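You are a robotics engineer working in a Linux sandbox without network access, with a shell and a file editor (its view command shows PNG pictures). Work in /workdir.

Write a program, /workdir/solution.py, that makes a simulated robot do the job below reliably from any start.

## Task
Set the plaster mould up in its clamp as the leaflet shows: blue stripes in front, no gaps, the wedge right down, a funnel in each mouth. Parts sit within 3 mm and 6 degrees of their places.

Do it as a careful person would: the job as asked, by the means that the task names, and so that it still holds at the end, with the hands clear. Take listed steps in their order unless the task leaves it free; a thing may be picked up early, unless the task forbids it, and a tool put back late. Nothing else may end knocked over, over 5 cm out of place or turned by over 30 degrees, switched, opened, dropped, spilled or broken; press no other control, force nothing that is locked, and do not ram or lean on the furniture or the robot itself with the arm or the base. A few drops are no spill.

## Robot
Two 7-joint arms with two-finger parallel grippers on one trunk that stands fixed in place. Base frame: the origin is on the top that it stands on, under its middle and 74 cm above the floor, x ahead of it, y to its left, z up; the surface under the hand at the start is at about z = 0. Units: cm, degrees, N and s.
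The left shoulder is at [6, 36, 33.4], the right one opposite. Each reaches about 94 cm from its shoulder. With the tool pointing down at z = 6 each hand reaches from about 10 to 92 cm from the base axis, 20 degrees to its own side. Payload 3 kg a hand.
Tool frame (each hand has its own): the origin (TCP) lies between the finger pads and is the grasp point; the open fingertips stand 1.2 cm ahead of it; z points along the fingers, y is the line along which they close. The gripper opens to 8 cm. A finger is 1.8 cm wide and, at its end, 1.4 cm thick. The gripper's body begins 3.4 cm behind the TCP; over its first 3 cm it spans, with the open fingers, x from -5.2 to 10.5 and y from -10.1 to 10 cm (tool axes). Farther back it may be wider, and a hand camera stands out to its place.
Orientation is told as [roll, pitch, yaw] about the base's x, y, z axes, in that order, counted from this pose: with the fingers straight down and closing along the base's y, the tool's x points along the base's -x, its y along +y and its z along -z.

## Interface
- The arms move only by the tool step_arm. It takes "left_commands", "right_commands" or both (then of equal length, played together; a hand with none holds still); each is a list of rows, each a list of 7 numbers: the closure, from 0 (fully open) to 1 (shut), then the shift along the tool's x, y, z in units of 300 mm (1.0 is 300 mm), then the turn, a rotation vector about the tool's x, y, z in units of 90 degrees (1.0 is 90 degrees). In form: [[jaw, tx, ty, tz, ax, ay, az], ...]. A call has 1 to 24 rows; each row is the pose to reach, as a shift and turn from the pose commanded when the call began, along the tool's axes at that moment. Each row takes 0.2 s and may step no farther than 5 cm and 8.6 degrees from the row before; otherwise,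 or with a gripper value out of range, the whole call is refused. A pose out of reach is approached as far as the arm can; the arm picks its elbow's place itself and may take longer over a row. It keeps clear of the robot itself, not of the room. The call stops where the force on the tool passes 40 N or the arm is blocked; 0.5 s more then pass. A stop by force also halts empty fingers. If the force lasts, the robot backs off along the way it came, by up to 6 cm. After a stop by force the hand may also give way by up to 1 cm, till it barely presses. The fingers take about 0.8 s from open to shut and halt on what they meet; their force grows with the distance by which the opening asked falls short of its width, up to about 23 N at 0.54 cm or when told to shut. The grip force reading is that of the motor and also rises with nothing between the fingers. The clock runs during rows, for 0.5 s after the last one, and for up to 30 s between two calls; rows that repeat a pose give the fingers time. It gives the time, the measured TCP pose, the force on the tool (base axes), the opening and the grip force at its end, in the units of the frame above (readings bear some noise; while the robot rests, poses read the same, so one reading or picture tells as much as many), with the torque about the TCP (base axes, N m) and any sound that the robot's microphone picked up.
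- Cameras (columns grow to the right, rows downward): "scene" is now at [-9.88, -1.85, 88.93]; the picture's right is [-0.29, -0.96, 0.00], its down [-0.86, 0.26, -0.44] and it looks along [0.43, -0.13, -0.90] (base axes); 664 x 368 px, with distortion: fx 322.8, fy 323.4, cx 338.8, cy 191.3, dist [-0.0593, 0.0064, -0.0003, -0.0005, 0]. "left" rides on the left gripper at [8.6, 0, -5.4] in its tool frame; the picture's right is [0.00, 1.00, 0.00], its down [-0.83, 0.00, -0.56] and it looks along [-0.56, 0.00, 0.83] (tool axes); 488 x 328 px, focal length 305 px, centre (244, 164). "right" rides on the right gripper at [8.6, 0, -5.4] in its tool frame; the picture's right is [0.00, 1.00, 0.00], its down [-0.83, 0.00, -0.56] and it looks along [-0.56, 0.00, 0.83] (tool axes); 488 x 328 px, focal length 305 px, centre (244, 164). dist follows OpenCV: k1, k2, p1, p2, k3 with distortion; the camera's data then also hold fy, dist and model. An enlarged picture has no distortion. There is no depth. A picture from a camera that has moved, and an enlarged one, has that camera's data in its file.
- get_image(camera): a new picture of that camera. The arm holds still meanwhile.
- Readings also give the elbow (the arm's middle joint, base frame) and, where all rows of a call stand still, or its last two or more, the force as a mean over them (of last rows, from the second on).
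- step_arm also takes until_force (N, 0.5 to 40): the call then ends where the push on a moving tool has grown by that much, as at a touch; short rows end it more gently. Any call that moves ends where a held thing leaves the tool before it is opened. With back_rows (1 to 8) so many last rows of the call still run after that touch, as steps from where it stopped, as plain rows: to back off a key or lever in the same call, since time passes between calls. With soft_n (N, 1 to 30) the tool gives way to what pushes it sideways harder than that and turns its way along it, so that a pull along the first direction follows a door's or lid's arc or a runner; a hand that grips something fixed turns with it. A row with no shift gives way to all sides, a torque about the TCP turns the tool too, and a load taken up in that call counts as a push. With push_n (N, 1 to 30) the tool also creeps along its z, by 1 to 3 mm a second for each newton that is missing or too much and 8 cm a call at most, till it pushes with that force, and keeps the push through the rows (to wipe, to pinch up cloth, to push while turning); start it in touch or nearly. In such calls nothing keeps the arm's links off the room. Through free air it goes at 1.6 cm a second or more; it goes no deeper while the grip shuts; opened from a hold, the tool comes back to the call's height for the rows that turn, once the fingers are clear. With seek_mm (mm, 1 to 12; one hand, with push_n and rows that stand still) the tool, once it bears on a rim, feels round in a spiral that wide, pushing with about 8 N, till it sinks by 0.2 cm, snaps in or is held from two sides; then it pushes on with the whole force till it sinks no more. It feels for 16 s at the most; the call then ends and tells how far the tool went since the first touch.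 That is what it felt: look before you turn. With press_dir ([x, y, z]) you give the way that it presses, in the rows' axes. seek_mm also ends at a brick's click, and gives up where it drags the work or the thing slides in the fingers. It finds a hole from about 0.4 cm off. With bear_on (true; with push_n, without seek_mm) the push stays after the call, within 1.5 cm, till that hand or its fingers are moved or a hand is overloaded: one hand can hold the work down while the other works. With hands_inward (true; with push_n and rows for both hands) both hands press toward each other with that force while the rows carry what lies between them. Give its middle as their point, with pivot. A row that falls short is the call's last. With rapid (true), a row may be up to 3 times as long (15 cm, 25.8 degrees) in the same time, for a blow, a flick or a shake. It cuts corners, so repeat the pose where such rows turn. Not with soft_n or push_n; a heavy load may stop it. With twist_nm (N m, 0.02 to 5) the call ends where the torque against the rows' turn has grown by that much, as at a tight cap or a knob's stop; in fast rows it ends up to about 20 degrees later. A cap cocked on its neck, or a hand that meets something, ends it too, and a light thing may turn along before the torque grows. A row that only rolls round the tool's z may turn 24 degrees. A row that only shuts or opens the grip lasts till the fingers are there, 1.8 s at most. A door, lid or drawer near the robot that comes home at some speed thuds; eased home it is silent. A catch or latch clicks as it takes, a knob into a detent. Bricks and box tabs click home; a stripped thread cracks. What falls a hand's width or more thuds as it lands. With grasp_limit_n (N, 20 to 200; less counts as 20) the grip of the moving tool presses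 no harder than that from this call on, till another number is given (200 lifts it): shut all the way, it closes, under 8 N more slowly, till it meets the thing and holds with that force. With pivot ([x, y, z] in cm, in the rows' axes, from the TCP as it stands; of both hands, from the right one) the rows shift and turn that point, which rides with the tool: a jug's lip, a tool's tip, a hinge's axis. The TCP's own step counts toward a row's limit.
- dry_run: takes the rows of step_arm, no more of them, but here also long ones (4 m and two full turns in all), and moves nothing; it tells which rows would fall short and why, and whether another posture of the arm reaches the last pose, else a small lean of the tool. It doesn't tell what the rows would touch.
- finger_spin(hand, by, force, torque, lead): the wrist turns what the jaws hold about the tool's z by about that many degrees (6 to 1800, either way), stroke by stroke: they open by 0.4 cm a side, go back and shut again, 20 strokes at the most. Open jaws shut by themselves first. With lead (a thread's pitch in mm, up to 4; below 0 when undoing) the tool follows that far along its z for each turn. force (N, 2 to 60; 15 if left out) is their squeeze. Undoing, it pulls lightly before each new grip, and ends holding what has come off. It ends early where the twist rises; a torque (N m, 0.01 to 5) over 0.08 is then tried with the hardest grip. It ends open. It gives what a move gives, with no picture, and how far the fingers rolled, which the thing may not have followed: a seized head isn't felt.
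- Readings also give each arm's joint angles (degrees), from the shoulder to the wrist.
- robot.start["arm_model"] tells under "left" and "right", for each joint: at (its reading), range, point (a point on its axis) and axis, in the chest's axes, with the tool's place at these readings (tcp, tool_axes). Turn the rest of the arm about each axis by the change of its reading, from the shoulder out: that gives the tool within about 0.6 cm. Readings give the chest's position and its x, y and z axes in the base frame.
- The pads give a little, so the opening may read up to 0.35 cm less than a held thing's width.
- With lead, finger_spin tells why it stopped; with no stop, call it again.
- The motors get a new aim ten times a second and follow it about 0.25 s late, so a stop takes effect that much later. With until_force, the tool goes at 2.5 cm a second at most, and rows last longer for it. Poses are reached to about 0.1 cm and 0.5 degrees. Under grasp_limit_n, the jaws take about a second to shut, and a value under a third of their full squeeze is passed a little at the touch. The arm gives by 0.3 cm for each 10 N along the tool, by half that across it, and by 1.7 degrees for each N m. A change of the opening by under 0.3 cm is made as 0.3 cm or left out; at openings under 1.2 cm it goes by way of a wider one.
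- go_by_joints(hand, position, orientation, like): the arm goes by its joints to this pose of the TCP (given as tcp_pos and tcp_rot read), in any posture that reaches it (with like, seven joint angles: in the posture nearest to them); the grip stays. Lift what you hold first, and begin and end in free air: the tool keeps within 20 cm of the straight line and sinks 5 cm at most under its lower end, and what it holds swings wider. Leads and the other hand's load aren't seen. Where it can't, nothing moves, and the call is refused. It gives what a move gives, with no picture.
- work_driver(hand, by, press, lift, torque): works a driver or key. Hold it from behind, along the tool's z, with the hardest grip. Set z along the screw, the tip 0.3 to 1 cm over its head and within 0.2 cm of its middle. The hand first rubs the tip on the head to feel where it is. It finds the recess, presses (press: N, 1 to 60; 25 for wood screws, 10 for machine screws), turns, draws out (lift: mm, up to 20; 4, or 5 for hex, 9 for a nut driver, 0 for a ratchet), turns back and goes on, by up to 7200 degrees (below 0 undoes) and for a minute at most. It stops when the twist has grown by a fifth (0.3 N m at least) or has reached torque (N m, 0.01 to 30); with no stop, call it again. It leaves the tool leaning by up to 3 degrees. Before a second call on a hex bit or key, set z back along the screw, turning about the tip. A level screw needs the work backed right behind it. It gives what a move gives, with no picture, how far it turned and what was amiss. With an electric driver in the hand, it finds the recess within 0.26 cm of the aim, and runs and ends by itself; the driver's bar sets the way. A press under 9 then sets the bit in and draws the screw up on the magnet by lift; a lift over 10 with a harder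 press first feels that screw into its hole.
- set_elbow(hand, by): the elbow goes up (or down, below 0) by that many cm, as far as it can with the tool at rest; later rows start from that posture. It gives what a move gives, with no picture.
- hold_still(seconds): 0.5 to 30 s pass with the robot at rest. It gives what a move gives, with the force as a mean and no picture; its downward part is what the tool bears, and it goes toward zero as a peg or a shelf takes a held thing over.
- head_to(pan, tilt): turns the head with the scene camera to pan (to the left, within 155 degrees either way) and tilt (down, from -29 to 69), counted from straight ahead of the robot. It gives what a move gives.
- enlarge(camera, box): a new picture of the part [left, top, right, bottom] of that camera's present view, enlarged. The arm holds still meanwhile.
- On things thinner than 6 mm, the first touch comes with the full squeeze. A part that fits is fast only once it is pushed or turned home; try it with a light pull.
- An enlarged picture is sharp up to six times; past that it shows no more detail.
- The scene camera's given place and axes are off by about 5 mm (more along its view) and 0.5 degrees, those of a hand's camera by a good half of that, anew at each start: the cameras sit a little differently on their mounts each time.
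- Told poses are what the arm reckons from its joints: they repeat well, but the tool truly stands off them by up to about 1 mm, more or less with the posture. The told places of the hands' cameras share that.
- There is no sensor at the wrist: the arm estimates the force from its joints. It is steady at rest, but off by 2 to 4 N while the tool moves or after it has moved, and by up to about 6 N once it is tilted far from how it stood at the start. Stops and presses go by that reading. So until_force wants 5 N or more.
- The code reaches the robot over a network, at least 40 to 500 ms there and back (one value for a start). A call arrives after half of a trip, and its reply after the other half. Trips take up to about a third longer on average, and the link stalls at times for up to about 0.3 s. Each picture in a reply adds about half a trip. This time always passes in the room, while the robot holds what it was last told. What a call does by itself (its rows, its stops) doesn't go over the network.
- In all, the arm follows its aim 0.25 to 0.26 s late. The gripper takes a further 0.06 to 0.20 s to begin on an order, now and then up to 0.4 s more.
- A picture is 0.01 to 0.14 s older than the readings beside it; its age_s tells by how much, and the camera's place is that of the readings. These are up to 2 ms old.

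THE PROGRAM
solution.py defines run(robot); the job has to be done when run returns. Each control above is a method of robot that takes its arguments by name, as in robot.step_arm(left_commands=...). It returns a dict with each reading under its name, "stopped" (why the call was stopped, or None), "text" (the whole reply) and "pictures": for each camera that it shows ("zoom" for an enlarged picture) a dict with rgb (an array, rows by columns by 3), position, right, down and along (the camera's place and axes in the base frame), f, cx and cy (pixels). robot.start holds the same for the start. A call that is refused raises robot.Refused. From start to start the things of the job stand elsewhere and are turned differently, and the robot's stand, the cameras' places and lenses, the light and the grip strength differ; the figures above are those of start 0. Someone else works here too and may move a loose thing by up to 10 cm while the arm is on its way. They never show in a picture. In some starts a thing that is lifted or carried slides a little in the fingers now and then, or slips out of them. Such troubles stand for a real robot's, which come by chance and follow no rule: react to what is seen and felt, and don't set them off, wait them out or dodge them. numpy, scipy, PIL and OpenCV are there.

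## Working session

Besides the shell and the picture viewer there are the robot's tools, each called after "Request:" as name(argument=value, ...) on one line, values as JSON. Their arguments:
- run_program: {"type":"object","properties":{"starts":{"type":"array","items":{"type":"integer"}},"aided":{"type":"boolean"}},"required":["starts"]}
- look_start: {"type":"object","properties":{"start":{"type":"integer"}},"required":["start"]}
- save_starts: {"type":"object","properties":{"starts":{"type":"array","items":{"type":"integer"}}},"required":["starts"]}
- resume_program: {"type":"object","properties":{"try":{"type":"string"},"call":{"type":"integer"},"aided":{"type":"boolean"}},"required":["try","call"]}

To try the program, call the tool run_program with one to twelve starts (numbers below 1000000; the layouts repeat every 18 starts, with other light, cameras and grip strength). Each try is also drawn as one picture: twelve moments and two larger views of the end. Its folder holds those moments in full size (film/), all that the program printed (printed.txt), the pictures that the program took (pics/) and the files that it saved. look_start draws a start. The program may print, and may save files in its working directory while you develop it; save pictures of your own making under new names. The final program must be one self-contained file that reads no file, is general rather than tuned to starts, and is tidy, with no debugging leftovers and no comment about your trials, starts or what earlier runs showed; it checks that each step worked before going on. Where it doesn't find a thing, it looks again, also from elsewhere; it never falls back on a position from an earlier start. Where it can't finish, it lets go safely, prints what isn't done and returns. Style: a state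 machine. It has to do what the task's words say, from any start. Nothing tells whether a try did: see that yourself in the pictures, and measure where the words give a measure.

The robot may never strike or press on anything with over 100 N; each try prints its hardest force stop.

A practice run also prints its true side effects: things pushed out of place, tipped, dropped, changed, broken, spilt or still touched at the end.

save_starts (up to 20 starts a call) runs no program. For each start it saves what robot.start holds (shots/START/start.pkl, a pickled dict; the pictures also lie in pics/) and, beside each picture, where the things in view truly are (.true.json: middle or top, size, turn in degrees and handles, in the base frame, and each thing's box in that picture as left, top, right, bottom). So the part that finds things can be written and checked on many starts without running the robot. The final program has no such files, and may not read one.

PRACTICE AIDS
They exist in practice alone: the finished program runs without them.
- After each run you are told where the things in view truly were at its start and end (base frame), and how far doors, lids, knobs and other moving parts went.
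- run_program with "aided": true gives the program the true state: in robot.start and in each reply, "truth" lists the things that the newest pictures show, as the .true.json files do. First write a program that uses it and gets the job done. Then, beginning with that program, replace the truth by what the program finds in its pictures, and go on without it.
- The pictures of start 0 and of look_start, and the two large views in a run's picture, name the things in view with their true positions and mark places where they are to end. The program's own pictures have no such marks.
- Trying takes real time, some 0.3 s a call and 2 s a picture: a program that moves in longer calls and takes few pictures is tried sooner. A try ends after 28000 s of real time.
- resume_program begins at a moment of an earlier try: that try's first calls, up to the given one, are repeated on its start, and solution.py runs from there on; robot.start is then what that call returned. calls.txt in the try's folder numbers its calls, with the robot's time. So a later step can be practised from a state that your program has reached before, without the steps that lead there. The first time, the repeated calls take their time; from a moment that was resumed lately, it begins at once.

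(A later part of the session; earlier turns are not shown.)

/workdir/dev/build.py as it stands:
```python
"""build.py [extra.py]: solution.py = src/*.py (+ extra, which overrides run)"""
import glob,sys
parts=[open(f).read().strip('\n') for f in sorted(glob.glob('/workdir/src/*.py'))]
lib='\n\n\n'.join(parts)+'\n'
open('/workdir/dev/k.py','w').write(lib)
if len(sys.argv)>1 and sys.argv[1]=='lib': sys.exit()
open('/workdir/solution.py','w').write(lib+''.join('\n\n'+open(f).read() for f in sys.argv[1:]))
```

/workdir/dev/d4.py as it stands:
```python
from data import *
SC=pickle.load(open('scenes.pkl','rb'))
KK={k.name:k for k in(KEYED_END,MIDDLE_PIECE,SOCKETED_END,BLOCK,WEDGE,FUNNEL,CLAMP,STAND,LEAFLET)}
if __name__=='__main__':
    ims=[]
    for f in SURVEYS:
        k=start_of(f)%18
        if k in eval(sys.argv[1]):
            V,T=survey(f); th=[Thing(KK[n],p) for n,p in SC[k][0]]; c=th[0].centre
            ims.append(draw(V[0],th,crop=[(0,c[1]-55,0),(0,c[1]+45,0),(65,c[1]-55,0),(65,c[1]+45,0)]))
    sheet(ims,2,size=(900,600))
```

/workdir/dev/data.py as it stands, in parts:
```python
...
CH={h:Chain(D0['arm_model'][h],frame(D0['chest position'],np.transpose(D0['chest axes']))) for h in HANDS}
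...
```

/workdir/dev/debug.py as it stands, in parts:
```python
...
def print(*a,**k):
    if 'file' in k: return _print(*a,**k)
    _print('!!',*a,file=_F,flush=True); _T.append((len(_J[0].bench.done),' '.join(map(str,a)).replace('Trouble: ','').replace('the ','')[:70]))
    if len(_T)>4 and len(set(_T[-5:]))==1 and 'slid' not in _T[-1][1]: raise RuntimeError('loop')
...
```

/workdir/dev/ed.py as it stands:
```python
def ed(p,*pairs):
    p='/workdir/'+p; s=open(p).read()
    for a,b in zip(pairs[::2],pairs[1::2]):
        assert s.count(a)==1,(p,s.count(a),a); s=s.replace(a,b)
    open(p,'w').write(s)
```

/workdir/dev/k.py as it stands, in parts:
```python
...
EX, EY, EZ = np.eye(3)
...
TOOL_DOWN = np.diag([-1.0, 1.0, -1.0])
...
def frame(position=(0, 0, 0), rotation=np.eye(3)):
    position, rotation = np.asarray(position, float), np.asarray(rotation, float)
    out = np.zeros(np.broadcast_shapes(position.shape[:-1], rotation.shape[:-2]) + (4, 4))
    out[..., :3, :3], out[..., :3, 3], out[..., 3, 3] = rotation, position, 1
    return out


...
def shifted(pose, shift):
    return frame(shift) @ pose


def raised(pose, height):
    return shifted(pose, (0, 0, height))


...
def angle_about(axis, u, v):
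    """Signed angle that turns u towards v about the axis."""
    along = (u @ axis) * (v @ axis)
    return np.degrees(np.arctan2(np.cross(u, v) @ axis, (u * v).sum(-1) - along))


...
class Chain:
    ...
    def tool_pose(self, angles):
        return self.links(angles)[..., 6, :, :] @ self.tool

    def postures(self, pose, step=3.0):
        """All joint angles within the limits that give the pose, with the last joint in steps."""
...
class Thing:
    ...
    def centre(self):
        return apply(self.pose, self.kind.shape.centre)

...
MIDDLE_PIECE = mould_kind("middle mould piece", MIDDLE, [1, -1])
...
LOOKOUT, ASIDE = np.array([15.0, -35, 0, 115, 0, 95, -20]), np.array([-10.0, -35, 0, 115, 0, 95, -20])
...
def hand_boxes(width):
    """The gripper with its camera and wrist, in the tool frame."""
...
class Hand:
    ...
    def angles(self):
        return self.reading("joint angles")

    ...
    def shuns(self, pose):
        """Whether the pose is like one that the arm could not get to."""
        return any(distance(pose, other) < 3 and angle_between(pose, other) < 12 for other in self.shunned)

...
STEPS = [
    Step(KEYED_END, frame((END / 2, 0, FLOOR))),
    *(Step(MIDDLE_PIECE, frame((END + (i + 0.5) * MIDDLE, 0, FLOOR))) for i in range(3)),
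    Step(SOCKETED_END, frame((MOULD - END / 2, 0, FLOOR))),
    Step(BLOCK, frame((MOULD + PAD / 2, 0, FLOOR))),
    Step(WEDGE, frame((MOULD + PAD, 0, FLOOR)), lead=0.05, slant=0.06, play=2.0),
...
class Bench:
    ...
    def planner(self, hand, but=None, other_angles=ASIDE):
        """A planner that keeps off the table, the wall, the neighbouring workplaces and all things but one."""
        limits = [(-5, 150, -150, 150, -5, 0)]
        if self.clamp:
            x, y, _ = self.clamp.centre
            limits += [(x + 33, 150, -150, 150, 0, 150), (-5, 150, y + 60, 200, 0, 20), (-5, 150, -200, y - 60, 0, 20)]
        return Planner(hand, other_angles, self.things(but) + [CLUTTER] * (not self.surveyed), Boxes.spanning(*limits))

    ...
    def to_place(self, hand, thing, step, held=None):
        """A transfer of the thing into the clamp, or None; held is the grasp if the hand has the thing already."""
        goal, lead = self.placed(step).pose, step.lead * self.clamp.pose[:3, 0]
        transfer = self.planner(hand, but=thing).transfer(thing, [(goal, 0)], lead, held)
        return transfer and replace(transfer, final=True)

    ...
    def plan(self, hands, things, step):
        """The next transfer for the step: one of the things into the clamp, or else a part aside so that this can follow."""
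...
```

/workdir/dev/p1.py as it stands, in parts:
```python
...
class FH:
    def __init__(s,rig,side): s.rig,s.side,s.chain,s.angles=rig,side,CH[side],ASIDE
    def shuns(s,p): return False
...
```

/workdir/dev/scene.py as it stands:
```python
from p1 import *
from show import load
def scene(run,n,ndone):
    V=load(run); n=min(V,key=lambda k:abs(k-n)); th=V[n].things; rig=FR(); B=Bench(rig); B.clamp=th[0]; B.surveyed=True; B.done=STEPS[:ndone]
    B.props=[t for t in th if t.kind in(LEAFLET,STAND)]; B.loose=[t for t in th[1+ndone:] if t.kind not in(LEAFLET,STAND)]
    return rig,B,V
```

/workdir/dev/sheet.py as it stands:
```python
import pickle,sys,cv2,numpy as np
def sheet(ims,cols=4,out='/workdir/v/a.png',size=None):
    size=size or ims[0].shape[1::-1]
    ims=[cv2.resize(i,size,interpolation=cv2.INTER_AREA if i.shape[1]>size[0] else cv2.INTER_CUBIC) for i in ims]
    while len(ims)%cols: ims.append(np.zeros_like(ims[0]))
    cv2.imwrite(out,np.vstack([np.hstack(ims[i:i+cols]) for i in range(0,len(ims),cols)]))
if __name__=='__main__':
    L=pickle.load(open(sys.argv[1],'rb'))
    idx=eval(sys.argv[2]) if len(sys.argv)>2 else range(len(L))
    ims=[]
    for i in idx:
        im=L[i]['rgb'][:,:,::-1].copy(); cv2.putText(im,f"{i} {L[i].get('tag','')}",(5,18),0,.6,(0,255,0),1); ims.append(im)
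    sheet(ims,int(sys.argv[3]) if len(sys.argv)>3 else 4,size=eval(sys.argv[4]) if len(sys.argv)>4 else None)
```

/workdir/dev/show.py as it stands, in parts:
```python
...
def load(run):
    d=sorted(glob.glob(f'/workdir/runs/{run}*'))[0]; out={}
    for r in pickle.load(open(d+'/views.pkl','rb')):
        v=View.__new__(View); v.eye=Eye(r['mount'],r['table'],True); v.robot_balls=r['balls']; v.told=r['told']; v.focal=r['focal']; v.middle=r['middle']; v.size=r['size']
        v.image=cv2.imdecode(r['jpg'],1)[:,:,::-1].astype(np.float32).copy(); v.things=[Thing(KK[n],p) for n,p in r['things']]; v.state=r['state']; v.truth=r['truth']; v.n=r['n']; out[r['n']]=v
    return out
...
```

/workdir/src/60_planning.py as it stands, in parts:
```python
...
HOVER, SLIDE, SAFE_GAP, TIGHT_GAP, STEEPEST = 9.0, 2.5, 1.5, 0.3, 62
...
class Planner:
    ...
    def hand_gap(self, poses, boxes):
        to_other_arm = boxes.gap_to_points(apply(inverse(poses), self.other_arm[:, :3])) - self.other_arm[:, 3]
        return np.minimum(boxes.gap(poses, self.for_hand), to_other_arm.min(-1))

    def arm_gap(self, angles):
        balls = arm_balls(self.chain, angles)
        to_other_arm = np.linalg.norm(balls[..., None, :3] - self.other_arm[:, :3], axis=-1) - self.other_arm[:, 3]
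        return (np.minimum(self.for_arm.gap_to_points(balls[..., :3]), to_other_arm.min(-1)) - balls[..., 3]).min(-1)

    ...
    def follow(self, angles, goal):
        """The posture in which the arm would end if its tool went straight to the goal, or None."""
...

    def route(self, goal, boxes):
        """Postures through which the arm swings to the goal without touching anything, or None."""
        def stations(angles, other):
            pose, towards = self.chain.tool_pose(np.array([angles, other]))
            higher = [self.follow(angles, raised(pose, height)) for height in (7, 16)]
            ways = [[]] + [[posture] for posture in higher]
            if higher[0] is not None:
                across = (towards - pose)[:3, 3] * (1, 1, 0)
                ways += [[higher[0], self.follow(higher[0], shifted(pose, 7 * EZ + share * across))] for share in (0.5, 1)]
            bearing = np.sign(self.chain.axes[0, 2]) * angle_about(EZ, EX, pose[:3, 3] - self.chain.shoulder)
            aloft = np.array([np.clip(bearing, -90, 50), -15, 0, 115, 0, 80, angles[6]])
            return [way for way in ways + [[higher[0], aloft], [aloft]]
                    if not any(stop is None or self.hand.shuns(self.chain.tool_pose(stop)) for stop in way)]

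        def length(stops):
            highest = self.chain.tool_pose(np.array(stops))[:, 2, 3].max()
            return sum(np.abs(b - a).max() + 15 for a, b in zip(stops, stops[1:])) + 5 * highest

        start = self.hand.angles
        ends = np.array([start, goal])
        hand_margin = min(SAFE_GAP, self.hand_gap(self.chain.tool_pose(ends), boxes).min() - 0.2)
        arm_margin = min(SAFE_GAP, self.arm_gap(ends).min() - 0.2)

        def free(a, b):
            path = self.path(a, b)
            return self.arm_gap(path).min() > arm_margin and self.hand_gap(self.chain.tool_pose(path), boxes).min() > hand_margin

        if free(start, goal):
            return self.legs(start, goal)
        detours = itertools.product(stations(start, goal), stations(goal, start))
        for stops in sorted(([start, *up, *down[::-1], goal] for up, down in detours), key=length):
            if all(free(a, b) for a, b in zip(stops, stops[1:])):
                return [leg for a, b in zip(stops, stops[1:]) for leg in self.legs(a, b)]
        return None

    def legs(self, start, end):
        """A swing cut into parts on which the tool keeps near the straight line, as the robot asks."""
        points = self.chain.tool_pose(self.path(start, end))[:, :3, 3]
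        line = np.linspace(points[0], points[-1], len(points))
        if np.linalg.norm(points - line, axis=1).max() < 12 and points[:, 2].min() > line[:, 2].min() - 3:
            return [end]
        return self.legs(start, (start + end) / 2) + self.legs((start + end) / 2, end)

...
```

```bash
cd /workdir; cat /sys/fs/cgroup/memory.events 2>/dev/null; cat /sys/fs/cgroup/memory.peak /sys/fs/cgroup/memory.max 2>/dev/null; dmesg 2>/dev/null | tail -3; python3 - <<'E'
import pickle,glob
for s in range(18):
    try: d=pickle.load(open(f'/workdir/shots/{s}/start.pkl','rb'))
    except Exception as e: print(s,'none'); continue
    print(s,d['left_tcp_pos'],d['right_tcp_pos'],[round(a) for a in d['left_joint angles']],[round(a) for a in d['right_joint angles']])
E
ls runs/020_start9/film
```

```text
0 [54.75, 3.33, 27.13] [48.8, -45.19, 28.65] [30, 10, 4, 115, -1, 55, 34] [-13, -16, 1, 143, 0, 53, -12]
1 [49.89, 22.36, 31.44] [58.4, -25.56, 29.98] [8, -14, 8, 137, 2, 57, 16] [7, 0, 5, 124, 0, 56, 11]
2 [50.46, 44.36, 29.47] [64.1, 0.45, 34.16] [-11, -14, 0, 140, 0, 54, -11] [28, 25, 5, 83, -2, 72, 33]
3 [53.67, 27.56, 30.58] [53.0, -27.83, 28.08] [6, -9, 4, 133, 1, 56, 10] [5, -8, 5, 136, 1, 52, 9]
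4 [54.39, -4.1, 27.13] [6.92, -78.01, 33.09] [36, 17, 4, 105, -2, 58, 41] [-85, -22, -4, 142, -2, 60, -88]
5 [53.83, 15.33, 29.64] [55.66, -21.68, 35.67] [17, -2, 6, 127, 0, 56, 23] [10, -6, 6, 122, 1, 64, 15]
6 [52.92, 34.62, 28.64] [53.76, -18.42, 32.74] [1, -10, 1, 137, 0, 53, 2] [14, -6, 6, 127, 1, 60, 20]
7 [56.18, 15.71, 36.11] [49.38, -28.89, 30.34] [17, -2, 5, 117, 0, 65, 22] [5, -17, 4, 141, 1, 55, 8]
8 [55.35, 11.94, 27.77] [51.16, -41.41, 32.6] [22, 4, 4, 122, 0, 54, 26] [-7, -16, 0, 137, 0, 59, -7]
9 [54.39, 13.22, 31.84] [63.07, -29.26, 36.07] [19, -1, 6, 122, 0, 59, 25] [5, 3, 2, 110, 0, 67, 7]
10 [46.68, 30.91, 29.2] [66.22, -15.38, 29.78] [4, -21, 3, 147, 1, 54, 6] [15, 17, 4, 101, -1, 62, 20]
11 [48.88, 35.91, 37.2] [51.49, -3.55, 35.81] [0, -22, 0, 136, 0, 66, 0] [31, 1, 4, 114, 0, 66, 36]
12 [45.13, 36.74, 34.26] [52.72, -8.83, 31.68] [-1, -28, 0, 145, 0, 63, -1] [26, 0, 4, 122, 0, 59, 30]
13 [61.46, 19.88, 32.48] [61.87, -29.59, 29.1] [11, 6, 5, 113, -1, 62, 17] [4, 5, 2, 119, 0, 56, 7]
14 [54.08, 18.68, 27.8] [48.05, -33.97, 27.75] [14, -2, 6, 130, 0, 52, 20] [1, -18, 1, 146, 0, 51, 2]
15 [51.77, 42.79, 30.54] [51.3, -11.53, 32.61] [-9, -13, 0, 137, 0, 56, -8] [23, -5, 6, 126, 1, 60, 28]
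16 [54.54, 23.29, 28.49] [63.57, -20.19, 34.45] [9, -5, 5, 131, 0, 53, 14] [11, 8, 5, 106, -1, 66, 16]
17 [55.9, 8.52, 29.58] [45.8, -34.28, 33.47] [24, 6, 4, 117, 0, 57, 29] [2, -26, 1, 145, 0, 61, 2]
00_0s.png
01_34s.png
02_79s.png
03_140s.png
04_175s.png
05_222s.png
06_307s.png
07_383s.png
08_482s.png
09_598s.png
10_835s.png
11_951s.png
```

View /workdir/runs/020_start9/film.png

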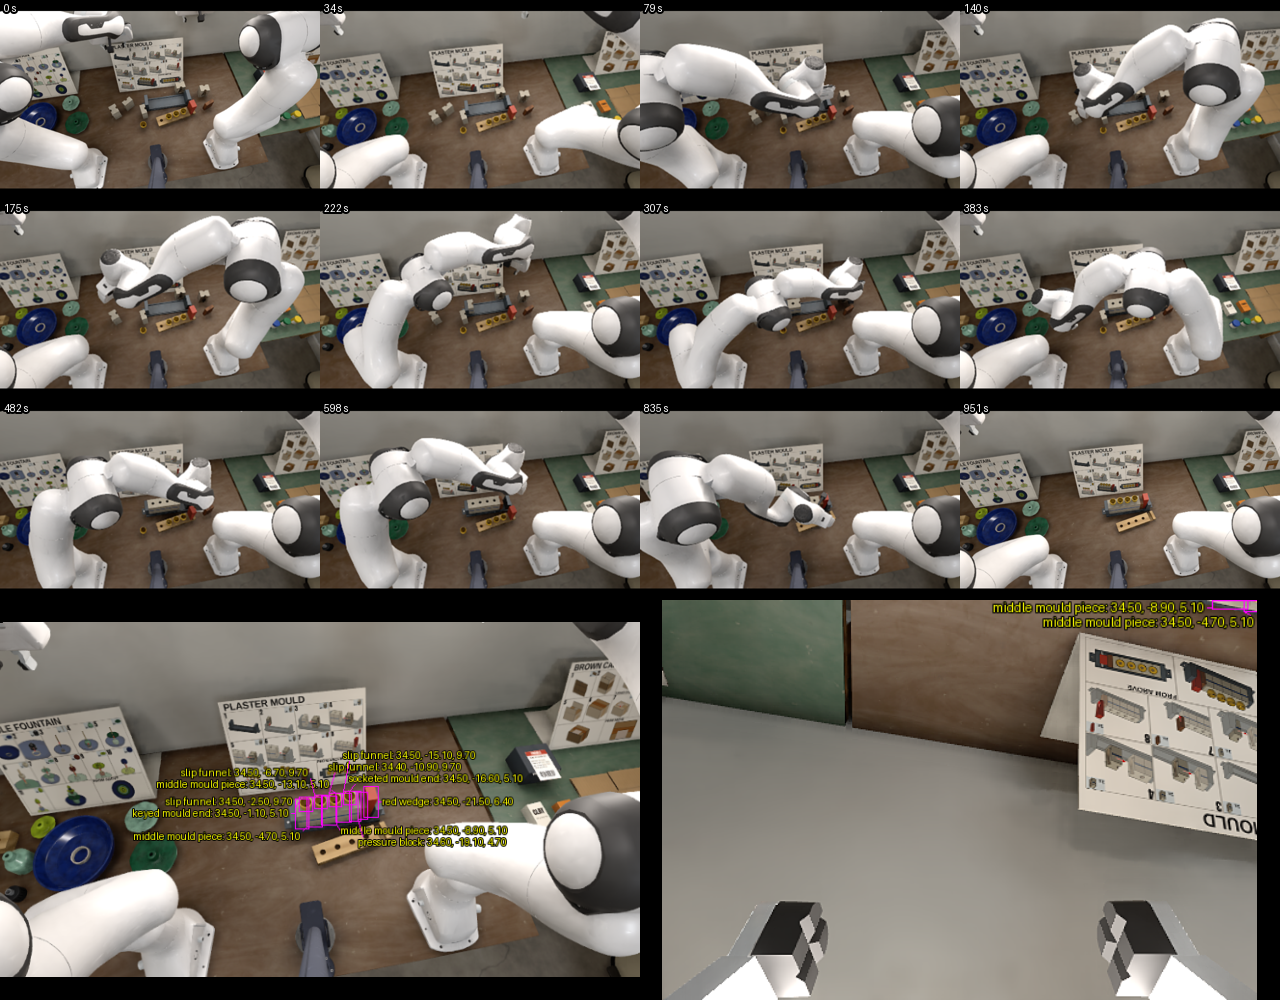

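```bash
cd /workdir; grep -v 'look F' runs/020_start7/log.txt | grep -n -B8 -A200 '^!!' | head -44 | cut -c1-170; echo ......; grep -v 'look F' runs/020_start14/log.txt | grep -B6 -A3 'no free way' | head -50 | cut -c1-170
```

```text
213-== grip #189
214-  #190 t330 step l [0 0 0]  p[21.1, -38.91, 6.87] r[0.0, -25.6, 172.4] F[1.5, -0.4, -2.6] w5.59  
215-  #191 t332 step l [-1.08  0.   -2.25] {'until_force': 15} p[21.0, -38.91, 9.38] r[0.0, -25.6, 172.3] F[-1.6, -2.5, -2.1] w5.59  
216-  #192 t333 step l [-2.81  0.   -5.86]  p[21.05, -38.93, 15.88] r[0.1, -25.5, 172.4] F[-1.5, -2.4, -2.7] w5.59  
217-== carry #192
218-   hold d [-0.04 -0.02 -0.08] [-0.  0. -0.]  ERR[ 0.08 -0.02  0.05] dyaw0.4 middle tilt0
219-  #195 t336 go_b l 8.0  p[21.06, -39.03, 22.95] r[0.0, -25.6, 172.4] F[-0.3, -1.6, -2.9] w5.59  
220-  #196 t338 go_b l 72.0  p[23.95, -37.08, 23.25] r[0.4, -25.2, 165.6] F[3.1, -1.9, 1.5] w0.0 stopped (left hand): the held thing left the tool; the commanded pose is 
221:!! Trouble: the left arm was stopped on its way: stopped (left hand): the held thing left the tool; the commanded pose is now the measured one.
222-== recover #196
223-  #198 t341 step l [0 0 0]  p[23.64, -37.19, 23.13] r[0.4, -25.4, 165.3] F[0.7, -1.5, 0.8] w8.01  
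224-  #199 t342 step r [0 0 0]  p[41.07, -42.15, 58.98] r[-1.8, -4.7, 10.2] F[1.3, -1.3, 0.3] w8.01  
225-== survey #199
226-  #200 t344 step l [-1.72  0.03 -3.61] {'until_force': 8} p[23.56, -36.95, 24.58] r[0.4, -25.4, 165.3] F[-2.2, -0.2, -0.2] w8.01  
227:!! Trouble: there is no free way for the left arm.
228-== recover #200
229-  #202 t346 step l [0 0 0]  p[23.57, -36.95, 24.58] r[0.4, -25.4, 165.3] F[-2.1, -0.4, -0.2] w8.01  
230-  #203 t347 step r [0 0 0]  p[41.06, -42.15, 58.98] r[-1.8, -4.7, 10.2] F[1.4, -1.4, 0.3] w8.01  
231-== survey #203
232-  #204 t349 step l [-1.72  0.03 -3.61] {'until_force': 8} p[23.5, -36.72, 26.53] r[0.6, -25.3, 165.3] F[1.5, -0.9, -0.7] w8.01  
233:!! Trouble: there is no free way for the left arm.
234-== recover #204
235-  #206 t352 step l [0 0 0]  p[23.49, -36.72, 26.53] r[0.6, -25.3, 165.3] F[1.5, -0.9, -0.8] w8.01  
236-  #207 t353 step r [0 0 0]  p[41.07, -42.15, 58.98] r[-1.8, -4.7, 10.2] F[1.3, -1.3, 0.4] w8.01  
237-== survey #207
238-  #208 t354 step l [-1.71  0.04 -3.62] {'until_force': 8} p[23.47, -36.51, 27.8] r[0.6, -25.2, 165.3] F[0.0, 0.2, 0.0] w8.01  
239:!! Trouble: there is no free way for the left arm.
240-== recover #208
241-  #210 t357 step l [0 0 0]  p[23.47, -36.5, 27.79] r[0.6, -25.2, 165.3] F[0.1, 0.2, -0.2] w8.01  
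242-  #211 t358 step r [0 0 0]  p[41.07, -42.15, 58.98] r[-1.8, -4.7, 10.2] F[1.3, -1.4, 0.4] w8.01  
243-== survey #211
244-  #212 t360 step l [-1.7   0.04 -3.62] {'until_force': 8} p[23.33, -36.34, 29.27] r[0.5, -24.8, 165.8] F[0.1, -0.9, -1.7] w8.01  
245:!! Trouble: there is no free way for the left arm.
246-== recover #212
247-  #214 t362 step l [0 0 0]  p[23.34, -36.34, 29.26] r[0.6, -24.8, 165.8] F[0.2, -1.0, -2.0] w8.01  
248-  #215 t363 step r [0 0 0]  p[41.07, -42.15, 58.98] r[-1.8, -4.7, 10.2] F[1.2, -1.4, 0.5] w8.01  
249-== survey #215
250-  #216 t365 step l [-1.68  0.04 -3.63] {'until_force': 8} p[23.32, -36.17, 30.03] r[0.7, -24.7, 165.8] F[-1.0, -0.4, 0.6] w8.01  
251:!! Trouble: there is no free way for the left arm.
......
  #196 t356 step l [0 0 0]  p[5.94, -11.68, 5.79] r[0.5, 5.0, 82.6] F[-0.2, 1.0, 1.1] w4.19  
  #197 t357 step l [ 0.22  0.02 -2.49] {'until_force': 15} p[5.95, -11.73, 8.33] r[0.5, 5.0, 82.6] F[-0.3, 2.0, -1.0] w4.19  
  #198 t359 step l [ 0.57  0.06 -6.48]  p[5.9, -11.63, 14.81] r[0.5, 4.9, 82.6] F[-0.5, 2.1, -1.6] w4.19  
== carry #198
   hold d [ 0.01  0.02 -0.03] [ 0.  0. -0.]  ERR[-0.03  0.    0.18] dyaw-0.4 middle tilt0
  #201 t363 step l [ 0.35  0.03 -3.98] {'until_force': 8} p[5.93, -11.71, 18.87] r[0.5, 5.0, 82.6] F[-0.2, 1.1, -1.6] w4.19  
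!! Trouble: there is no free way for the left arm.
== recover #201
  #203 t366 step r [0 0 0]  p[41.1, -42.17, 58.93] r[-1.8, -4.7, 10.1] F[0.1, 0.5, 0.0] w7.99  
== replan #203
--
    in_place middle[ 26.46 -20.3   -0.07][  0.2   0.  -70.6] 28.05 False  ERR[ 0.   -0.02  0.01] dyaw0.3 middle tilt0
   middle[ 26.46 -20.3   -0.07][  0.2   0.  -70.6]  ERR[ 0.   -0.02  0.01] dyaw0.3 middle tilt0
== choose #309
  25s step3 left middle[ 26.46 -20.3   -0.07][  0.2   0.  -70.6] final=False cost5.9 grasp[ 0.  -1.9  5.7] z[ 0.    0.42 -0.91] x[ 0.   -0.91 -0.42]
== approach #309
  #310 t583 step l [-0.94 -0.02 -3.89] {'until_force': 8} p[23.61, -25.25, 22.86] r[-0.3, -13.7, 154.3] F[-1.2, 0.5, -1.1] w7.6  
!! Trouble: there is no free way for the left arm.
== recover #310
  #312 t586 step l [0 0 0]  p[23.61, -25.26, 22.85] r[-0.3, -13.7, 154.3] F[-1.3, 0.5, -1.0] w7.99  
  #313 t587 step r [0 0 0]  p[41.04, -42.17, 58.95] r[-1.7, -4.7, 10.0] F[-0.1, 0.7, 1.3] w7.96  
--
   wedge[ -8.6  -14.28   1.46][  3.7  82.7 138.3]
   funnel[ -2.41 -18.46   0.82][  0.   -0.  106.2]
== choose #341
  23s step3 left middle[ 26.46 -20.3   -0.07][  0.2   0.  -70.6] final=False cost6.0 grasp[ 0.  -1.9  5.7] z[ 0.    0.42 -0.91] x[ 0.   -0.91 -0.42]
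== approach #341
  #342 t636 go_b r 1.0  p[41.09, -42.19, 58.96] r[-1.6, -4.5, 10.0] F[-1.8, 0.2, 0.3] w7.96  
!! Trouble: there is no free way for the left arm.
== recover #342
  #344 t639 step l [0 0 0]  p[41.02, 42.2, 59.02] r[1.7, -4.6, -10.2] F[0.0, -0.4, -0.1] w7.99  
  #345 t640 step r [0 0 0]  p[41.08, -42.16, 58.94] r[-1.6, -4.5, 10.0] F[-1.5, 0.2, 0.2] w7.96  
--
   wedge[ -8.6  -14.28   1.46][  3.7  82.7 138.3]
   funnel[ -2.41 -18.46   0.82][  0.   -0.  106.2]
== choose #372
  16s step3 left middle[ 26.46 -20.3   -0.07][  0.2   0.  -70.6] final=False cost6.0 grasp[ 0.  -1.9  5.7] z[ 0.    0.42 -0.91] x[ 0.   -0.91 -0.42]
== approach #372
  #373 t683 go_b r 1.0  p[41.12, -42.2, 58.97] r[-1.5, -4.6, 10.2] F[-0.1, -0.4, 1.2] w7.96  
!! Trouble: there is no free way for the left arm.
== recover #373
  #375 t687 step l [0 0 0]  p[41.01, 42.2, 59.01] r[1.6, -4.7, -10.3] F[0.3, 1.2, 1.1] w7.99  
  #376 t688 step r [0 0 0]  p[41.1, -42.18, 58.95] r[-1.6, -4.6, 10.2] F[0.1, -0.2, 1.1] w7.96  
--
   wedge[ -8.6  -14.28   1.46][  3.7  82.7 138.3]
   funnel[ -2.41 -18.46   0.82][  0.   -0.  106.2]
== choose #403
  25s step3 left middle[ 26.46 -20.3   -0.07][  0.2   0.  -70.6] final=False cost6.0 grasp[ 0.  -1.9  5.7] z[ 0.    0.42 -0.91] x[ 0.   -0.91 -0.42]
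== approach #403
  #404 t729 go_b r 1.0  p[41.11, -42.21, 58.96] r[-1.7, -4.9, 10.2] F[-0.3, 0.1, 0.6] w7.96  
```

```bash
cd /workdir; cat src/20_kinematics.py; sed -n 60,145p src/10_geometry.py; cat dev/show.py; grep -v 'look F' runs/020_start7/log.txt | grep -B14 '== grip #189' | cut -c1-170
```

```text
# ---------------------------------------------------------------- arm kinematics

def two_turns(outer, inner, start, end):
    """Both pairs of angles, about two square axes, that take start to end (nan where there is none)."""
    a, b = end @ outer, start @ inner
    rest = (start * start).sum(-1) - a * a - b * b
    side = np.sqrt(np.where(rest >= 0, rest, np.nan))[..., None] * np.cross(outer, inner)
    middle = a[..., None] * outer + b[..., None] * inner + np.stack([side, -side])
    return angle_about(outer, middle, end), angle_about(inner, start, middle)


class Chain:
    """The joints of one arm, as they lie when all of them read zero."""

    def __init__(self, model, chest):
        self.limits = np.array(model["range"], float)
        self.axes = unit(np.array(model["axis"]) @ chest[:3, :3].T)
        self.points = apply(chest, model["point"])
        straight = self.links(-np.array(model["at"]))
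        self.tool = straight[6] @ chest @ frame_of_axes(model["tcp"], model["tool_axes"])
        self.axes = np.einsum("nij,nj->ni", straight[:, :3, :3], self.axes)
        self.points = apply(straight, self.points[:, None])[:, 0]
        self.shoulder, self.wrist = self.points[0], self.points[4]

    def joint(self, i, angle):
        rotation = turn(self.axes[i], angle)
        return frame(self.points[i] - rotation @ self.points[i], rotation)

    def links(self, angles):
        out = [self.joint(0, angles[..., 0])]
        for i in range(1, 7):
            out.append(out[-1] @ self.joint(i, angles[..., i]))
        return np.stack(out, -3)

    def tool_pose(self, angles):
        return self.links(angles)[..., 6, :, :] @ self.tool

    def postures(self, pose, step=3.0):
        """All joint angles within the limits that give the pose, with the last joint in steps."""
        q7 = np.arange(self.limits[6, 0] + 1, self.limits[6, 1], step)
        body = pose @ inverse(self.tool) @ self.joint(6, -q7)
        span = np.linalg.norm(apply(body, self.wrist[None])[:, 0] - self.shoulder, axis=-1)
        fore, upper = self.wrist - self.points[3], self.shoulder - self.points[3]
        cosine = (fore @ fore + upper @ upper - span ** 2) / (2 * np.linalg.norm(fore) * np.linalg.norm(upper))
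        bend = np.degrees(np.arccos(np.where(np.abs(cosine) <= 1, cosine, np.nan)))
        q4 = angle_about(self.axes[3], fore, upper) % 360 - bend
        q5, q6 = two_turns(self.axes[4], self.axes[5],
                           apply(inverse(body), self.shoulder[None])[:, 0] - self.wrist,
                           apply(self.joint(3, -q4), self.shoulder[None])[:, 0] - self.wrist)
        lower = turn(self.axes[3], q4) @ turn(self.axes[4], q5) @ turn(self.axes[5], q6)
        ball = body[:, :3, :3] @ np.swapaxes(lower, -1, -2)
        upper_axis = ball @ self.axes[2]
        q1, q2 = two_turns(self.axes[0], self.axes[1], np.broadcast_to(self.axes[2], upper_axis.shape), upper_axis)
        rolled = np.swapaxes(turn(self.axes[0], q1) @ turn(self.axes[1], q2), -1, -2) @ ball
        q3 = angle_about(self.axes[2], self.axes[1], rolled @ self.axes[1])
        angles = np.stack(np.broadcast_arrays(q1, q2, q3, q4, q5, q6, q7), -1).reshape(-1, 7)
        angles = (angles - self.limits[:, 0]) % 360 + self.limits[:, 0]
        return angles[(angles <= self.limits[:, 1]).all(1)]

    def slack(self, angles):
        return np.minimum(angles - self.limits[:, 0], self.limits[:, 1] - angles)
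def shifted(pose, shift):
    return frame(shift) @ pose


def raised(pose, height):
    return shifted(pose, (0, 0, height))


def heading(pose):
    return np.degrees(np.arctan2(pose[1, 0], pose[0, 0]))


def on_table(x, y, yaw):
    return frame((x, y, 0), turn(EZ, yaw))


def distance(a, b):
    return np.linalg.norm(a[:3, 3] - b[:3, 3])


def angle_between(a, b):
    return np.linalg.norm(rotation_vector(a[:3, :3].T @ b[:3, :3]))


def angle_of(u, v):
    return np.degrees(np.arccos(np.clip(np.dot(unit(u), unit(v)), -1, 1)))


def angle_about(axis, u, v):
    """Signed angle that turns u towards v about the axis."""
    along = (u @ axis) * (v @ axis)
    return np.degrees(np.arctan2(np.cross(u, v) @ axis, (u * v).sum(-1) - along))


def blend(a, b, shares):
    """Poses on the straight way from a to b."""
    shares = np.asarray(shares, float)[:, None]
    spin = rotation_vector(a[:3, :3].T @ b[:3, :3])
    return frame(a[:3, 3] + shares * (b[:3, 3] - a[:3, 3]), a[:3, :3] @ rotation_matrix(shares * spin))


class Boxes:
    """Oriented boxes, each a pose and three half sizes."""

    def __init__(self, poses, halves):
        self.poses = np.asarray(poses, float).reshape(-1, 4, 4)
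        self.halves = np.asarray(halves, float).reshape(-1, 3)

    @staticmethod
    def spanning(*spans):
        spans = np.array(spans, float).reshape(-1, 3, 2)
        return Boxes(frame(spans.mean(2)), (spans[..., 1] - spans[..., 0]) / 2)

    @staticmethod
    def joined(groups):
        groups = list(groups)
        return Boxes(np.concatenate([g.poses for g in groups]), np.concatenate([g.halves for g in groups]))

    def at(self, pose):
        return Boxes(pose @ self.poses, self.halves)

    def grown(self, by):
        return Boxes(self.poses, self.halves + by)

    def gap_to_points(self, points):
        """Distance from each point to the nearest box."""
        outside = np.maximum(np.abs(apply(inverse(self.poses), points.reshape(-1, 3))) - self.halves[:, None], 0)
        return np.sqrt((outside ** 2 @ np.ones(3)).min(0)).reshape(points.shape[:-1])

    def gap(self, poses, other, enough=2.1):
        """For each pose of these boxes, a lower bound of their distance to the other boxes."""
        mine = np.reshape(poses, (-1, 1, 4, 4)) @ self.poses
        centres, reach = mine[..., :3, 3], (np.abs(mine[..., :3, :3]) @ self.halves[..., None])[..., 0] + enough
        middles, theirs = other.poses[:, :3, 3], (np.abs(other.poses[:, :3, :3]) @ other.halves[..., None])[..., 0]
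        near = np.flatnonzero(((middles + theirs > (centres - reach).min((0, 1), initial=np.inf))
                               & (middles - theirs < (centres + reach).max((0, 1), initial=-np.inf))).all(1))
        n, i, j = np.nonzero(np.logical_and.reduce([
            np.abs(centres[..., k, None] - middles[near, k]) < reach[..., k, None] + theirs[near, k] for k in range(3)]))
        j = near[j]
        a, b = np.swapaxes(mine[n, i, :3, :3], 1, 2), np.swapaxes(other.poses[j, :3, :3], 1, 2)
        axes = np.concatenate([a, b, unit(np.cross(a[:, :, None], b[:, None]).reshape(-1, 9, 3) + 1e-9)], 1)
        spans = np.concatenate([a * self.halves[i, :, None], b * other.halves[j, :, None]], 1)
        free = np.abs(axes @ (centres[n, i] - middles[j])[..., None]) - np.abs(axes @ np.swapaxes(spans, 1, 2)) @ np.ones((6, 1))
        out = np.full(len(mine), float(enough))
        np.minimum.at(out, n, free[..., 0].max(1, initial=-np.inf))
        return out
"""show.py RUN n1,n2,.. [cols] [raw]"""
from data import *
KK={k.name:k for k in(KEYED_END,MIDDLE_PIECE,SOCKETED_END,BLOCK,WEDGE,FUNNEL,CLAMP,STAND,LEAFLET)}
def load(run):
    d=sorted(glob.glob(f'/workdir/runs/{run}*'))[0]; out={}
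    for r in pickle.load(open(d+'/views.pkl','rb')):
        v=View.__new__(View); v.eye=Eye(r['mount'],r['table'],True); v.robot_balls=r['balls']; v.told=r['told']; v.focal=r['focal']; v.middle=r['middle']; v.size=r['size']
        v.image=cv2.imdecode(r['jpg'],1)[:,:,::-1].astype(np.float32).copy(); v.things=[Thing(KK[n],p) for n,p in r['things']]; v.state=r['state']; v.truth=r['truth']; v.n=r['n']; out[r['n']]=v
    return out
if __name__=='__main__':
    V=load(sys.argv[1]); ims=[]
    for n in eval(sys.argv[2]+','):
        v=V[n]; im=draw(v,[] if len(sys.argv)>4 else v.things); cv2.putText(im,f'{n} {v.state}',(5,18),0,.6,(0,255,255),1); ims.append(im)
    sheet(ims,int(sys.argv[3]) if len(sys.argv)>3 else min(3,len(ims)))
  #178 t314 go_b l 3.0  p[30.4, -37.35, 18.99] r[0.0, -13.8, -172.8] F[-1.1, 0.4, -0.4] w7.6  
    identify middle mould piece margin 4.0
    agreement middle mould piece 0.97
    in_place middle[ 39.42 -19.27  -0.05][ 0.1  0.2 82.6] 35.93 False  ERR[-0.06 -0.01  0.05] dyaw0.4 middle tilt0
   middle[ 39.42 -19.27  -0.05][ 0.1  0.2 82.6]  ERR[-0.06 -0.01  0.05] dyaw0.4 middle tilt0
== choose #180
  2s step3 left middle[ 39.42 -19.27  -0.05][ 0.1  0.2 82.6] final=True cost9.2 grasp[1.  0.  6.9] z[-0.42  0.   -0.91] x[ 0.91  0.   -0.42]
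== approach #180
  #181 t318 go_b l 0.0  p[21.06, -38.92, 15.98] r[0.0, -25.0, 172.3] F[0.6, -1.5, 0.3] w7.6  
  #182 t319 step l [0 0 0]  p[20.96, -38.89, 15.96] r[-0.3, -25.1, 172.5] F[-0.4, -1.2, -0.5] w7.6  
  #183 t320 step l [ 0.04  0.04 -0.  ] {'until_force': 8} p[21.02, -39.02, 15.96] r[0.3, -25.2, 172.2] F[-0.6, -0.9, -1.2] w7.6  
  #186 t326 step l [ 3.83 -0.15  8.17] {'until_force': 8} p[21.01, -38.87, 6.92] r[-0.3, -25.1, 172.5] F[-0.9, -2.8, -0.9] w7.6  
  #189 t328 step l [ 0.04  0.06 -0.07] {'until_force': 8} p[21.09, -38.88, 6.88] r[-0.3, -25.1, 172.5] F[-0.6, -0.9, 0.3] w7.6  
   middle[ 39.43 -19.21  -0.05][ 0.1  0.2 82.6]  ERR[ 0.01 -0.02  0.05] dyaw0.4 middle tilt0
== grip #189
```

```bash
cd /workdir/dev; python3 - <<'E'
from ed import ed
s=open('/workdir/src/60_planning.py').read()
a=s.index('    def route(self, goal, boxes):'); b=s.index('    def legs(self, start, end):')
new='''    def route(self, goal, boxes):
        """Postures through which the arm swings to the goal without touching anything, or None."""
        start = self.hand.angles
        ends = np.array([start, goal])
        hand_margin = min(SAFE_GAP, self.hand_gap(self.chain.tool_pose(ends), boxes).min() - 0.2)
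        arm_margin = min(SAFE_GAP, self.arm_gap(ends).min() - 0.2)

        def free(a, b):
            path = self.path(a, b)
            return self.arm_gap(path).min() > arm_margin and self.hand_gap(self.chain.tool_pose(path), boxes).min() > hand_margin

        for stops in itertools.chain([[start, goal]], self.detours(start, goal), self.wanderings(start, goal, free)):
            if all(free(a, b) for a, b in zip(stops, stops[1:])):
                return [leg for a, b in zip(stops, stops[1:]) for leg in self.legs(a, b)]
        return None

    def detours(self, start, goal):
        """Ways that lead up, across and down again, the shortest first."""
        def stations(angles, other):
            pose, towards = self.chain.tool_pose(np.array([angles, other]))
            higher = [self.follow(angles, raised(pose, height)) for height in (7, 16)]
            ways = [[]] + [[posture] for posture in higher]
            if higher[0] is not None:
                across = (towards - pose)[:3, 3] * (1, 1, 0)
                ways += [[higher[0], self.follow(higher[0], shifted(pose, 7 * EZ + share * across))] for share in (0.5, 1)]
            bearing = np.sign(self.chain.axes[0, 2]) * angle_about(EZ, EX, pose[:3, 3] - self.chain.shoulder)
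            aloft = np.array([np.clip(bearing, -90, 50), -15, 0, 115, 0, 80, angles[6]])
            return [way for way in ways + [[higher[0], aloft], [aloft]]
                    if not any(stop is None or self.hand.shuns(self.chain.tool_pose(stop)) for stop in way)]

        def length(stops):
            highest = self.chain.tool_pose(np.array(stops))[:, 2, 3].max()
            return sum(np.abs(b - a).max() + 15 for a, b in zip(stops, stops[1:])) + 5 * highest

        ways = itertools.product(stations(start, goal), stations(goal, start))
        yield from sorted(([start, *up, *down[::-1], goal] for up, down in ways), key=length)

    def wanderings(self, start, goal, free):
        """Ways found by growing random trees of postures from both ends until they meet."""
        dice, trees = np.random.default_rng(len(self.hand.shunned)), ([[start]], [[goal]])
        low, high = self.chain.limits.T + [[10], [-10]]

        def nearest(tree, posture):
            return min(tree, key=lambda way: np.abs(way[-1] - posture).sum())

        for side in (0, 1) * 300:
            aim = np.clip(dice.dirichlet([0.7] * 3) @ [start, goal, ASIDE] + dice.normal(0, 20, 7), low, high)
            way = nearest(trees[side], aim)
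            stop = way[-1] + (aim - way[-1]) * min(1, 20 / np.abs(aim - way[-1]).max())
            if free(way[-1], stop):
                trees[side].append(way + [stop])
                rest = nearest(trees[1 - side], stop)
                if free(stop, rest[-1]):
                    stops = (way + [stop] + rest[::-1])[::1 - 2 * side]
                    for i in range(len(stops) - 2, 0, -1):
                        if free(stops[i - 1], stops[i + 1]):
                            del stops[i]
                    yield stops

'''
open('/workdir/src/60_planning.py','w').write(s[:a]+new+s[b:])
E
python3 build.py lib; cat > r1.py <<'E'
from scene import *
def test(rig,B,hand,start,goal,boxes):
    hand.angles=start; P=B.planner(hand); t0=time.time()
    ends=np.array([start,goal]); print('gaps arm',P.arm_gap(ends),'hand',P.hand_gap(hand.chain.tool_pose(ends),boxes))
    r=P.route(goal,boxes); print(f'{time.time()-t0:.1f}s')
    for q in r or []: print('  ',q.round(),hand.chain.tool_pose(q)[:3,3].round())
rig,B,V=scene('020_start7',186,3); h=rig.hands[0]
t=min([t for t in B.loose if t.kind is MIDDLE_PIECE],key=lambda t:t.centre[1]); m=B.to_place(h,t,STEPS[3]); print(m.cost,m.above_thing,h.chain.tool_pose(m.above_thing)[:3,3]); B.loose.remove(t)
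for p,r in (([23.64, -37.19, 23.13],[0.4, -25.4, 165.3]),([23.32, -36.17, 30.03],[0.7, -24.7, 165.8])):
    T=frame(p,Rotation.from_euler('xyz',r,degrees=True).as_matrix()@TOOL_DOWN); o=h.chain.postures(T); q=o[np.linalg.norm(o-m.above_thing,axis=1).argmin()]; print(q)
    B.surveyed=False; test(rig,B,h,q,LOOKOUT,hand_boxes(8))
rig,B,V=scene('020_start14',305,3); h=rig.hands[0]
t=[t for t in B.loose if t.kind is MIDDLE_PIECE][0]; m=B.plan(rig.hands,[t],STEPS[3]); print(m.cost,m.above_thing,h.chain.tool_pose(m.above_thing)[:3,3])
test(rig,B,h,ASIDE,m.above_thing,hand_boxes(8))
E
python3 r1.py
```

```text
9.304244859973338 [  52.37   67.61   46.97   52.75  -24.16   78.04 -103.  ] [ 20.07 -38.8   15.34]Traceback (most recent call last):
  File "/workdir/dev/r1.py", line 10, in <module>
    T=frame(p,Rotation.from_euler('xyz',r,degrees=True).as_matrix()@TOOL_DOWN); o=h.chain.postures(T); q=o[np.linalg.norm(o-m.above_thing,axis=1).argmin()]; print(q)
                                                                                                           ~~~~~~~~~~~~~~~~~~~~~~~~~~~~~~~~~~~~~~~~~~~~~^^
ValueError: attempt to get argmin of an empty sequence
```

```bash
cd /workdir/dev; python3 - <<'E'
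s=open('r1.py').read()
s=s.replace("o=h.chain.postures(T); q=o[np.linalg.norm(o-m.above_thing,axis=1).argmin()]","q=least_squares(lambda q:np.r_[(h.chain.tool_pose(q)-T)[:3,3],30*(h.chain.tool_pose(q)-T)[:3,:3].ravel(),.01*(q-m.above_thing)],m.above_thing).x")
open('r1.py','w').write(s)
E
python3 r1.py; python3 -c "
from data import *
print(CH['left'].limits.T)"
```

```text
9.304244859973338 [  52.37   67.61   46.97   52.75  -24.16   78.04 -103.  ] [ 20.07 -38.8   15.34]
[  56.13   69.79   47.93   32.45  -20.96   97.62 -113.94]
gaps arm [4.89 7.66] hand [2.1 2.1]
[[-164.  -99. -164.    6. -164.  -33. -209.]
 [ 164.   99.  164.  174.  164.  179.  119.]]Traceback (most recent call last):
  File "/workdir/dev/r1.py", line 11, in <module>
    B.surveyed=False; test(rig,B,h,q,LOOKOUT,hand_boxes(8))
                      ~~~~^^^^^^^^^^^^^^^^^^^^^^^^^^^^^^^^^
  File "/workdir/dev/r1.py", line 5, in test
    r=P.route(goal,boxes); print(f'{time.time()-t0:.1f}s')
  File "/workdir/dev/k.py", line 1210, in route
    for stops in itertools.chain([[start, goal]], self.detours(start, goal), self.wanderings(start, goal, free)):
                 ~~~~~~~~~~~~~~~^^^^^^^^^^^^^^^^^^^^^^^^^^^^^^^^^^^^^^^^^^^^^^^^^^^^^^^^^^^^^^^^^^^^^^^^^^^^^^^^
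  File "/workdir/dev/k.py", line 1238, in wanderings
    dice, trees = np.random.default_rng(len(self.hand.shunned)), ([[start]], [[goal]])
                                            ^^^^^^^^^^^^^^^^^
AttributeError: 'FH' object has no attribute 'shunned'
```

```bash
cd /workdir/dev; sed -i 's/def __init__(s,rig,side): s.rig,s.side,s.chain,s.angles=rig,side,CH\[side\],ASIDE/def __init__(s,rig,side): s.rig,s.side,s.chain,s.angles,s.shunned=rig,side,CH[side],ASIDE,[]/' p1.py; python3 r1.py
```

```text
9.304244859973338 [  52.37   67.61   46.97   52.75  -24.16   78.04 -103.  ] [ 20.07 -38.8   15.34]
[  56.13   69.79   47.93   32.45  -20.96   97.62 -113.94]
gaps arm [4.89 7.66] hand [2.1 2.1]
0.1s
   [ 44.  56.  47.  52. -26. 107. -94.] [ 30. -27.  27.]
   [ 23. -10. -21. 105.  14.  86.   1.] [56. 30. 50.]
   [ 15. -35.   0. 115.   0.  95. -20.] [40. 27. 59.]
[  55.03   64.14   49.47   33.28  -20.04  101.58 -111.45]
gaps arm [1.95 7.66] hand [2.1 2.1]
0.2s
   [ 48.  54.  39.  53. -18. 107. -99.] [ 28. -27.  26.]
   [  8.  -8.   5. 108.  -7.  86. -45.] [55. 27. 47.]
   [ 15. -35.   0. 115.   0.  95. -20.] [40. 27. 59.]
5.880292800680886 [ 87.33  15.01  -9.79 139.41 -36.48   1.16  44.  ] [ 13.56 -18.97  14.79]
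gaps arm [10.47  3.5 ] hand [2.1  1.94]
0.4s
   [ 29. -11.  -5. 128. -16.  53.   4.] [56. 18. 38.]
   [ 67.  12. -10. 140. -31.  10.  28.] [ 33. -10.  15.]
   [ 87.  15. -10. 139. -36.   1.  44.] [ 14. -19.  15.]
```

```bash
cd /workdir; grep -v 'look F' runs/020_start4/log.txt | grep  'calibrate_on\|mount\|step[0-9]\|^!!' | cut -c1-190;  grep -v 'look F' runs/020_start4/log.txt | grep -B12 -m1 'does not make out' | cut -c1-150; grep -h 'calibrate_on' runs/020_*/log.txt | sort | uniq -c
```

```text
    calibrate_on 0.80 n4
  mount right [ 0.43  0.24  0.16  0.05 -0.02  0.04] clamp [ 39.53 -34.33   0.  ] -89.91
  7s step0 right keyed [ 7.1   5.74 -0.  ][  0.    0.  -92.8] final=True cost2.7 grasp[0.5 0.  6.3] z[ 0.09  0.   -1.  ] x[ 1.   -0.    0.09]
  8s step0 right keyed [7.16 5.76 0.07][  0.    0.1 -93.4] final=True cost2.8 grasp[0.5 0.  6.3] z[ 0.  0. -1.] x[ 1. -0.  0.]
  1s step1 right middle[ 40.07 -19.49   0.01][ -0.  -0. 105.] final=True cost2.0 grasp[0.  0.  5.7] z[-0.09  0.   -1.  ] x[-1.    0.    0.09]
  1s step1 right middle[ 40.04 -19.48   0.08][ -0.    0.  105.1] final=True cost2.1 grasp[0.  0.  5.7] z[-0.09  0.   -1.  ] x[-1.    0.    0.09]
  1s step2 right middle[-18.82 -26.99  -0.07][ -0.   -0.  114.4] final=True cost5.9 grasp[1.  0.  5.7] z[-0.64  0.   -0.77] x[-0.77  0.    0.64]
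  1s step2 right middle[-18.8  -26.99  -0.06][ -0.2   0.2 115. ] final=True cost6.5 grasp[1.  0.  5.7] z[-0.64  0.   -0.77] x[-0.77  0.    0.64]
  8s step3 right middle[ 17.45 -28.48  -0.18][   0.     0.  -152.9] final=False cost6.1 grasp[-1.   0.   5.7] z[ 0.64  0.   -0.77] x[ 0.77 -0.    0.64]
  10s step3 right middle[ 17.71 -28.57  -0.15][  -0.2    0.  -154.6] final=False cost5.8 grasp[-1.   0.   5.7] z[ 0.64  0.   -0.77] x[-0.77  0.   -0.64]
  2s step3 right middle[ 43.62 -17.57  -0.14][ -0.1  -0.1 179.9] final=True cost1.7 grasp[0.  0.  5.7] z[-0.09  0.   -1.  ] x[ 1.    0.   -0.09]
  1s step4 right keyed [-2.62 10.6  -0.13][ -0.   -0.  101.4] final=True cost2.7 grasp[0.5 0.  5.7] z[-0.09  0.   -1.  ] x[-1.    0.    0.09]
  1s step4 right socket[-2.59 10.59 -0.1 ][  0.2   0.  -78.8] final=True cost2.2 grasp[0.5 0.  5.7] z[ 0.09  0.   -1.  ] x[ 1.   -0.    0.09]
  1s step5 right pressu[47.21  1.45 -0.12][ -0.    0.  139.5] final=True cost4.2 grasp[-0.5  0.   5.5] z[ 0.09  0.   -1.  ] x[-1.    0.   -0.09]
  1s step5 right pressu[47.2   1.36 -0.05][  0.1  -0.  139.1] final=True cost4.3 grasp[-0.5  0.   5.5] z[ 0.09  0.   -1.  ] x[-1.    0.   -0.09]
  0s step6 right wedge[32.6   2.05  1.48][  0.   82.9 -35.6] final=True cost10.4 grasp[ 0.28  0.   10.1 ] z[ 0.5   0.   -0.87] x[-0.87  0.   -0.5 ]
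  1s step6 right wedge[32.63  2.04  1.51][  0.6  82.6 -35. ] final=True cost10.1 grasp[ 0.28  0.   10.1 ] z[ 0.5   0.   -0.87] x[-0.87  0.   -0.5 ]
!! Trouble: there is no free way for the right arm.
  1s step6 right wedge[20.62 -0.1   1.14][0. 0. 0.] final=True cost1.2 grasp[ 1.41  0.   10.1 ] z[ 0.  0. -1.] x[-1.  0.  0.]
  33s step7 left funnel[ -4.44 -16.6    0.76][ -0.   -0.  115.8] final=True cost7.1 grasp[0.  0.  4.2] z[-0.21  0.37 -0.91] x[ 0.45 -0.78 -0.42]
!! Trouble: the left camera does not make out the clamp.
  37s step7 left funnel[ -4.44 -16.6    0.76][ -0.   -0.  115.8] final=True cost7.1 grasp[0.  0.  4.2] z[-0.21  0.37 -0.91] x[ 0.45 -0.78 -0.42]
!! Trouble: the left camera does not make out the clamp.
  14s step7 left funnel[ -4.44 -16.6    0.76][ -0.   -0.  115.8] final=True cost7.1 grasp[0.  0.  4.2] z[-0.21  0.37 -0.91] x[ 0.45 -0.78 -0.42]
!! Trouble: the left camera does not make out the clamp.
  96s step7 left funnel[ -4.44 -16.6    0.76][ -0.   -0.  115.8] final=True cost7.1 grasp[0.  0.  4.2] z[-0.21  0.37 -0.91] x[ 0.45 -0.78 -0.42]
!! Trouble: the left camera does not make out the clamp.
  14s step7 left funnel[ -4.44 -16.6    0.76][ -0.   -0.  115.8] final=True cost7.1 grasp[0.  0.  4.2] z[-0.21  0.37 -0.91] x[ 0.45 -0.78 -0.42]
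!! Trouble: the left camera does not make out the clamp.
    identify wedge margin 7.8
    agreement wedge 0.99
  #373 t600 go_b r 1.0  p[43.05, -57.42, 18.46] r[0.1, -1.8, 165.4] F[0.2, -0.5, 0.5] w8.0  
    identify wedge margin 13.3
    agreement wedge 0.99
    in_place wedge[20.76 -0.07  1.08][-0.5 -0.1 -0. ] 0.22 True  ERR[0.01 0.   0.02] dyaw0.1 red we tilt0
   wedge[20.76 -0.07  1.08][-0.5 -0.1 -0. ]  ERR[0.01 0.   0.02] dyaw0.1 red we tilt0
== tick_off #375
== choose #375
  33s step7 left funnel[ -4.44 -16.6    0.76][ -0.   -0.  115.8] final=True cost7.1 grasp[0.  0.  4.2] z[-0.21  0.37 -0.91] x[ 0.45 -0.78 -0.42]
== examine #375
  #376 t620 go_b r 0.0  p[41.1, -42.19, 58.98] r[-2.0, -4.7, 10.4] F[0.2, -0.7, 0.1] w8.0  
!! Trouble: the left camera does not make out the clamp.
      1     calibrate_on 0.79 n4
      4     calibrate_on 0.80 n4
      1     calibrate_on 0.81 n4
      2     calibrate_on 0.83 n4
      1     calibrate_on 0.84 n4
      1     calibrate_on 0.85 n4
      4     calibrate_on 0.87 n4
      5     calibrate_on 0.88 n4
      2     calibrate_on 0.89 n4
      1     calibrate_on 0.90 n4
      1     calibrate_on 0.91 n4
```

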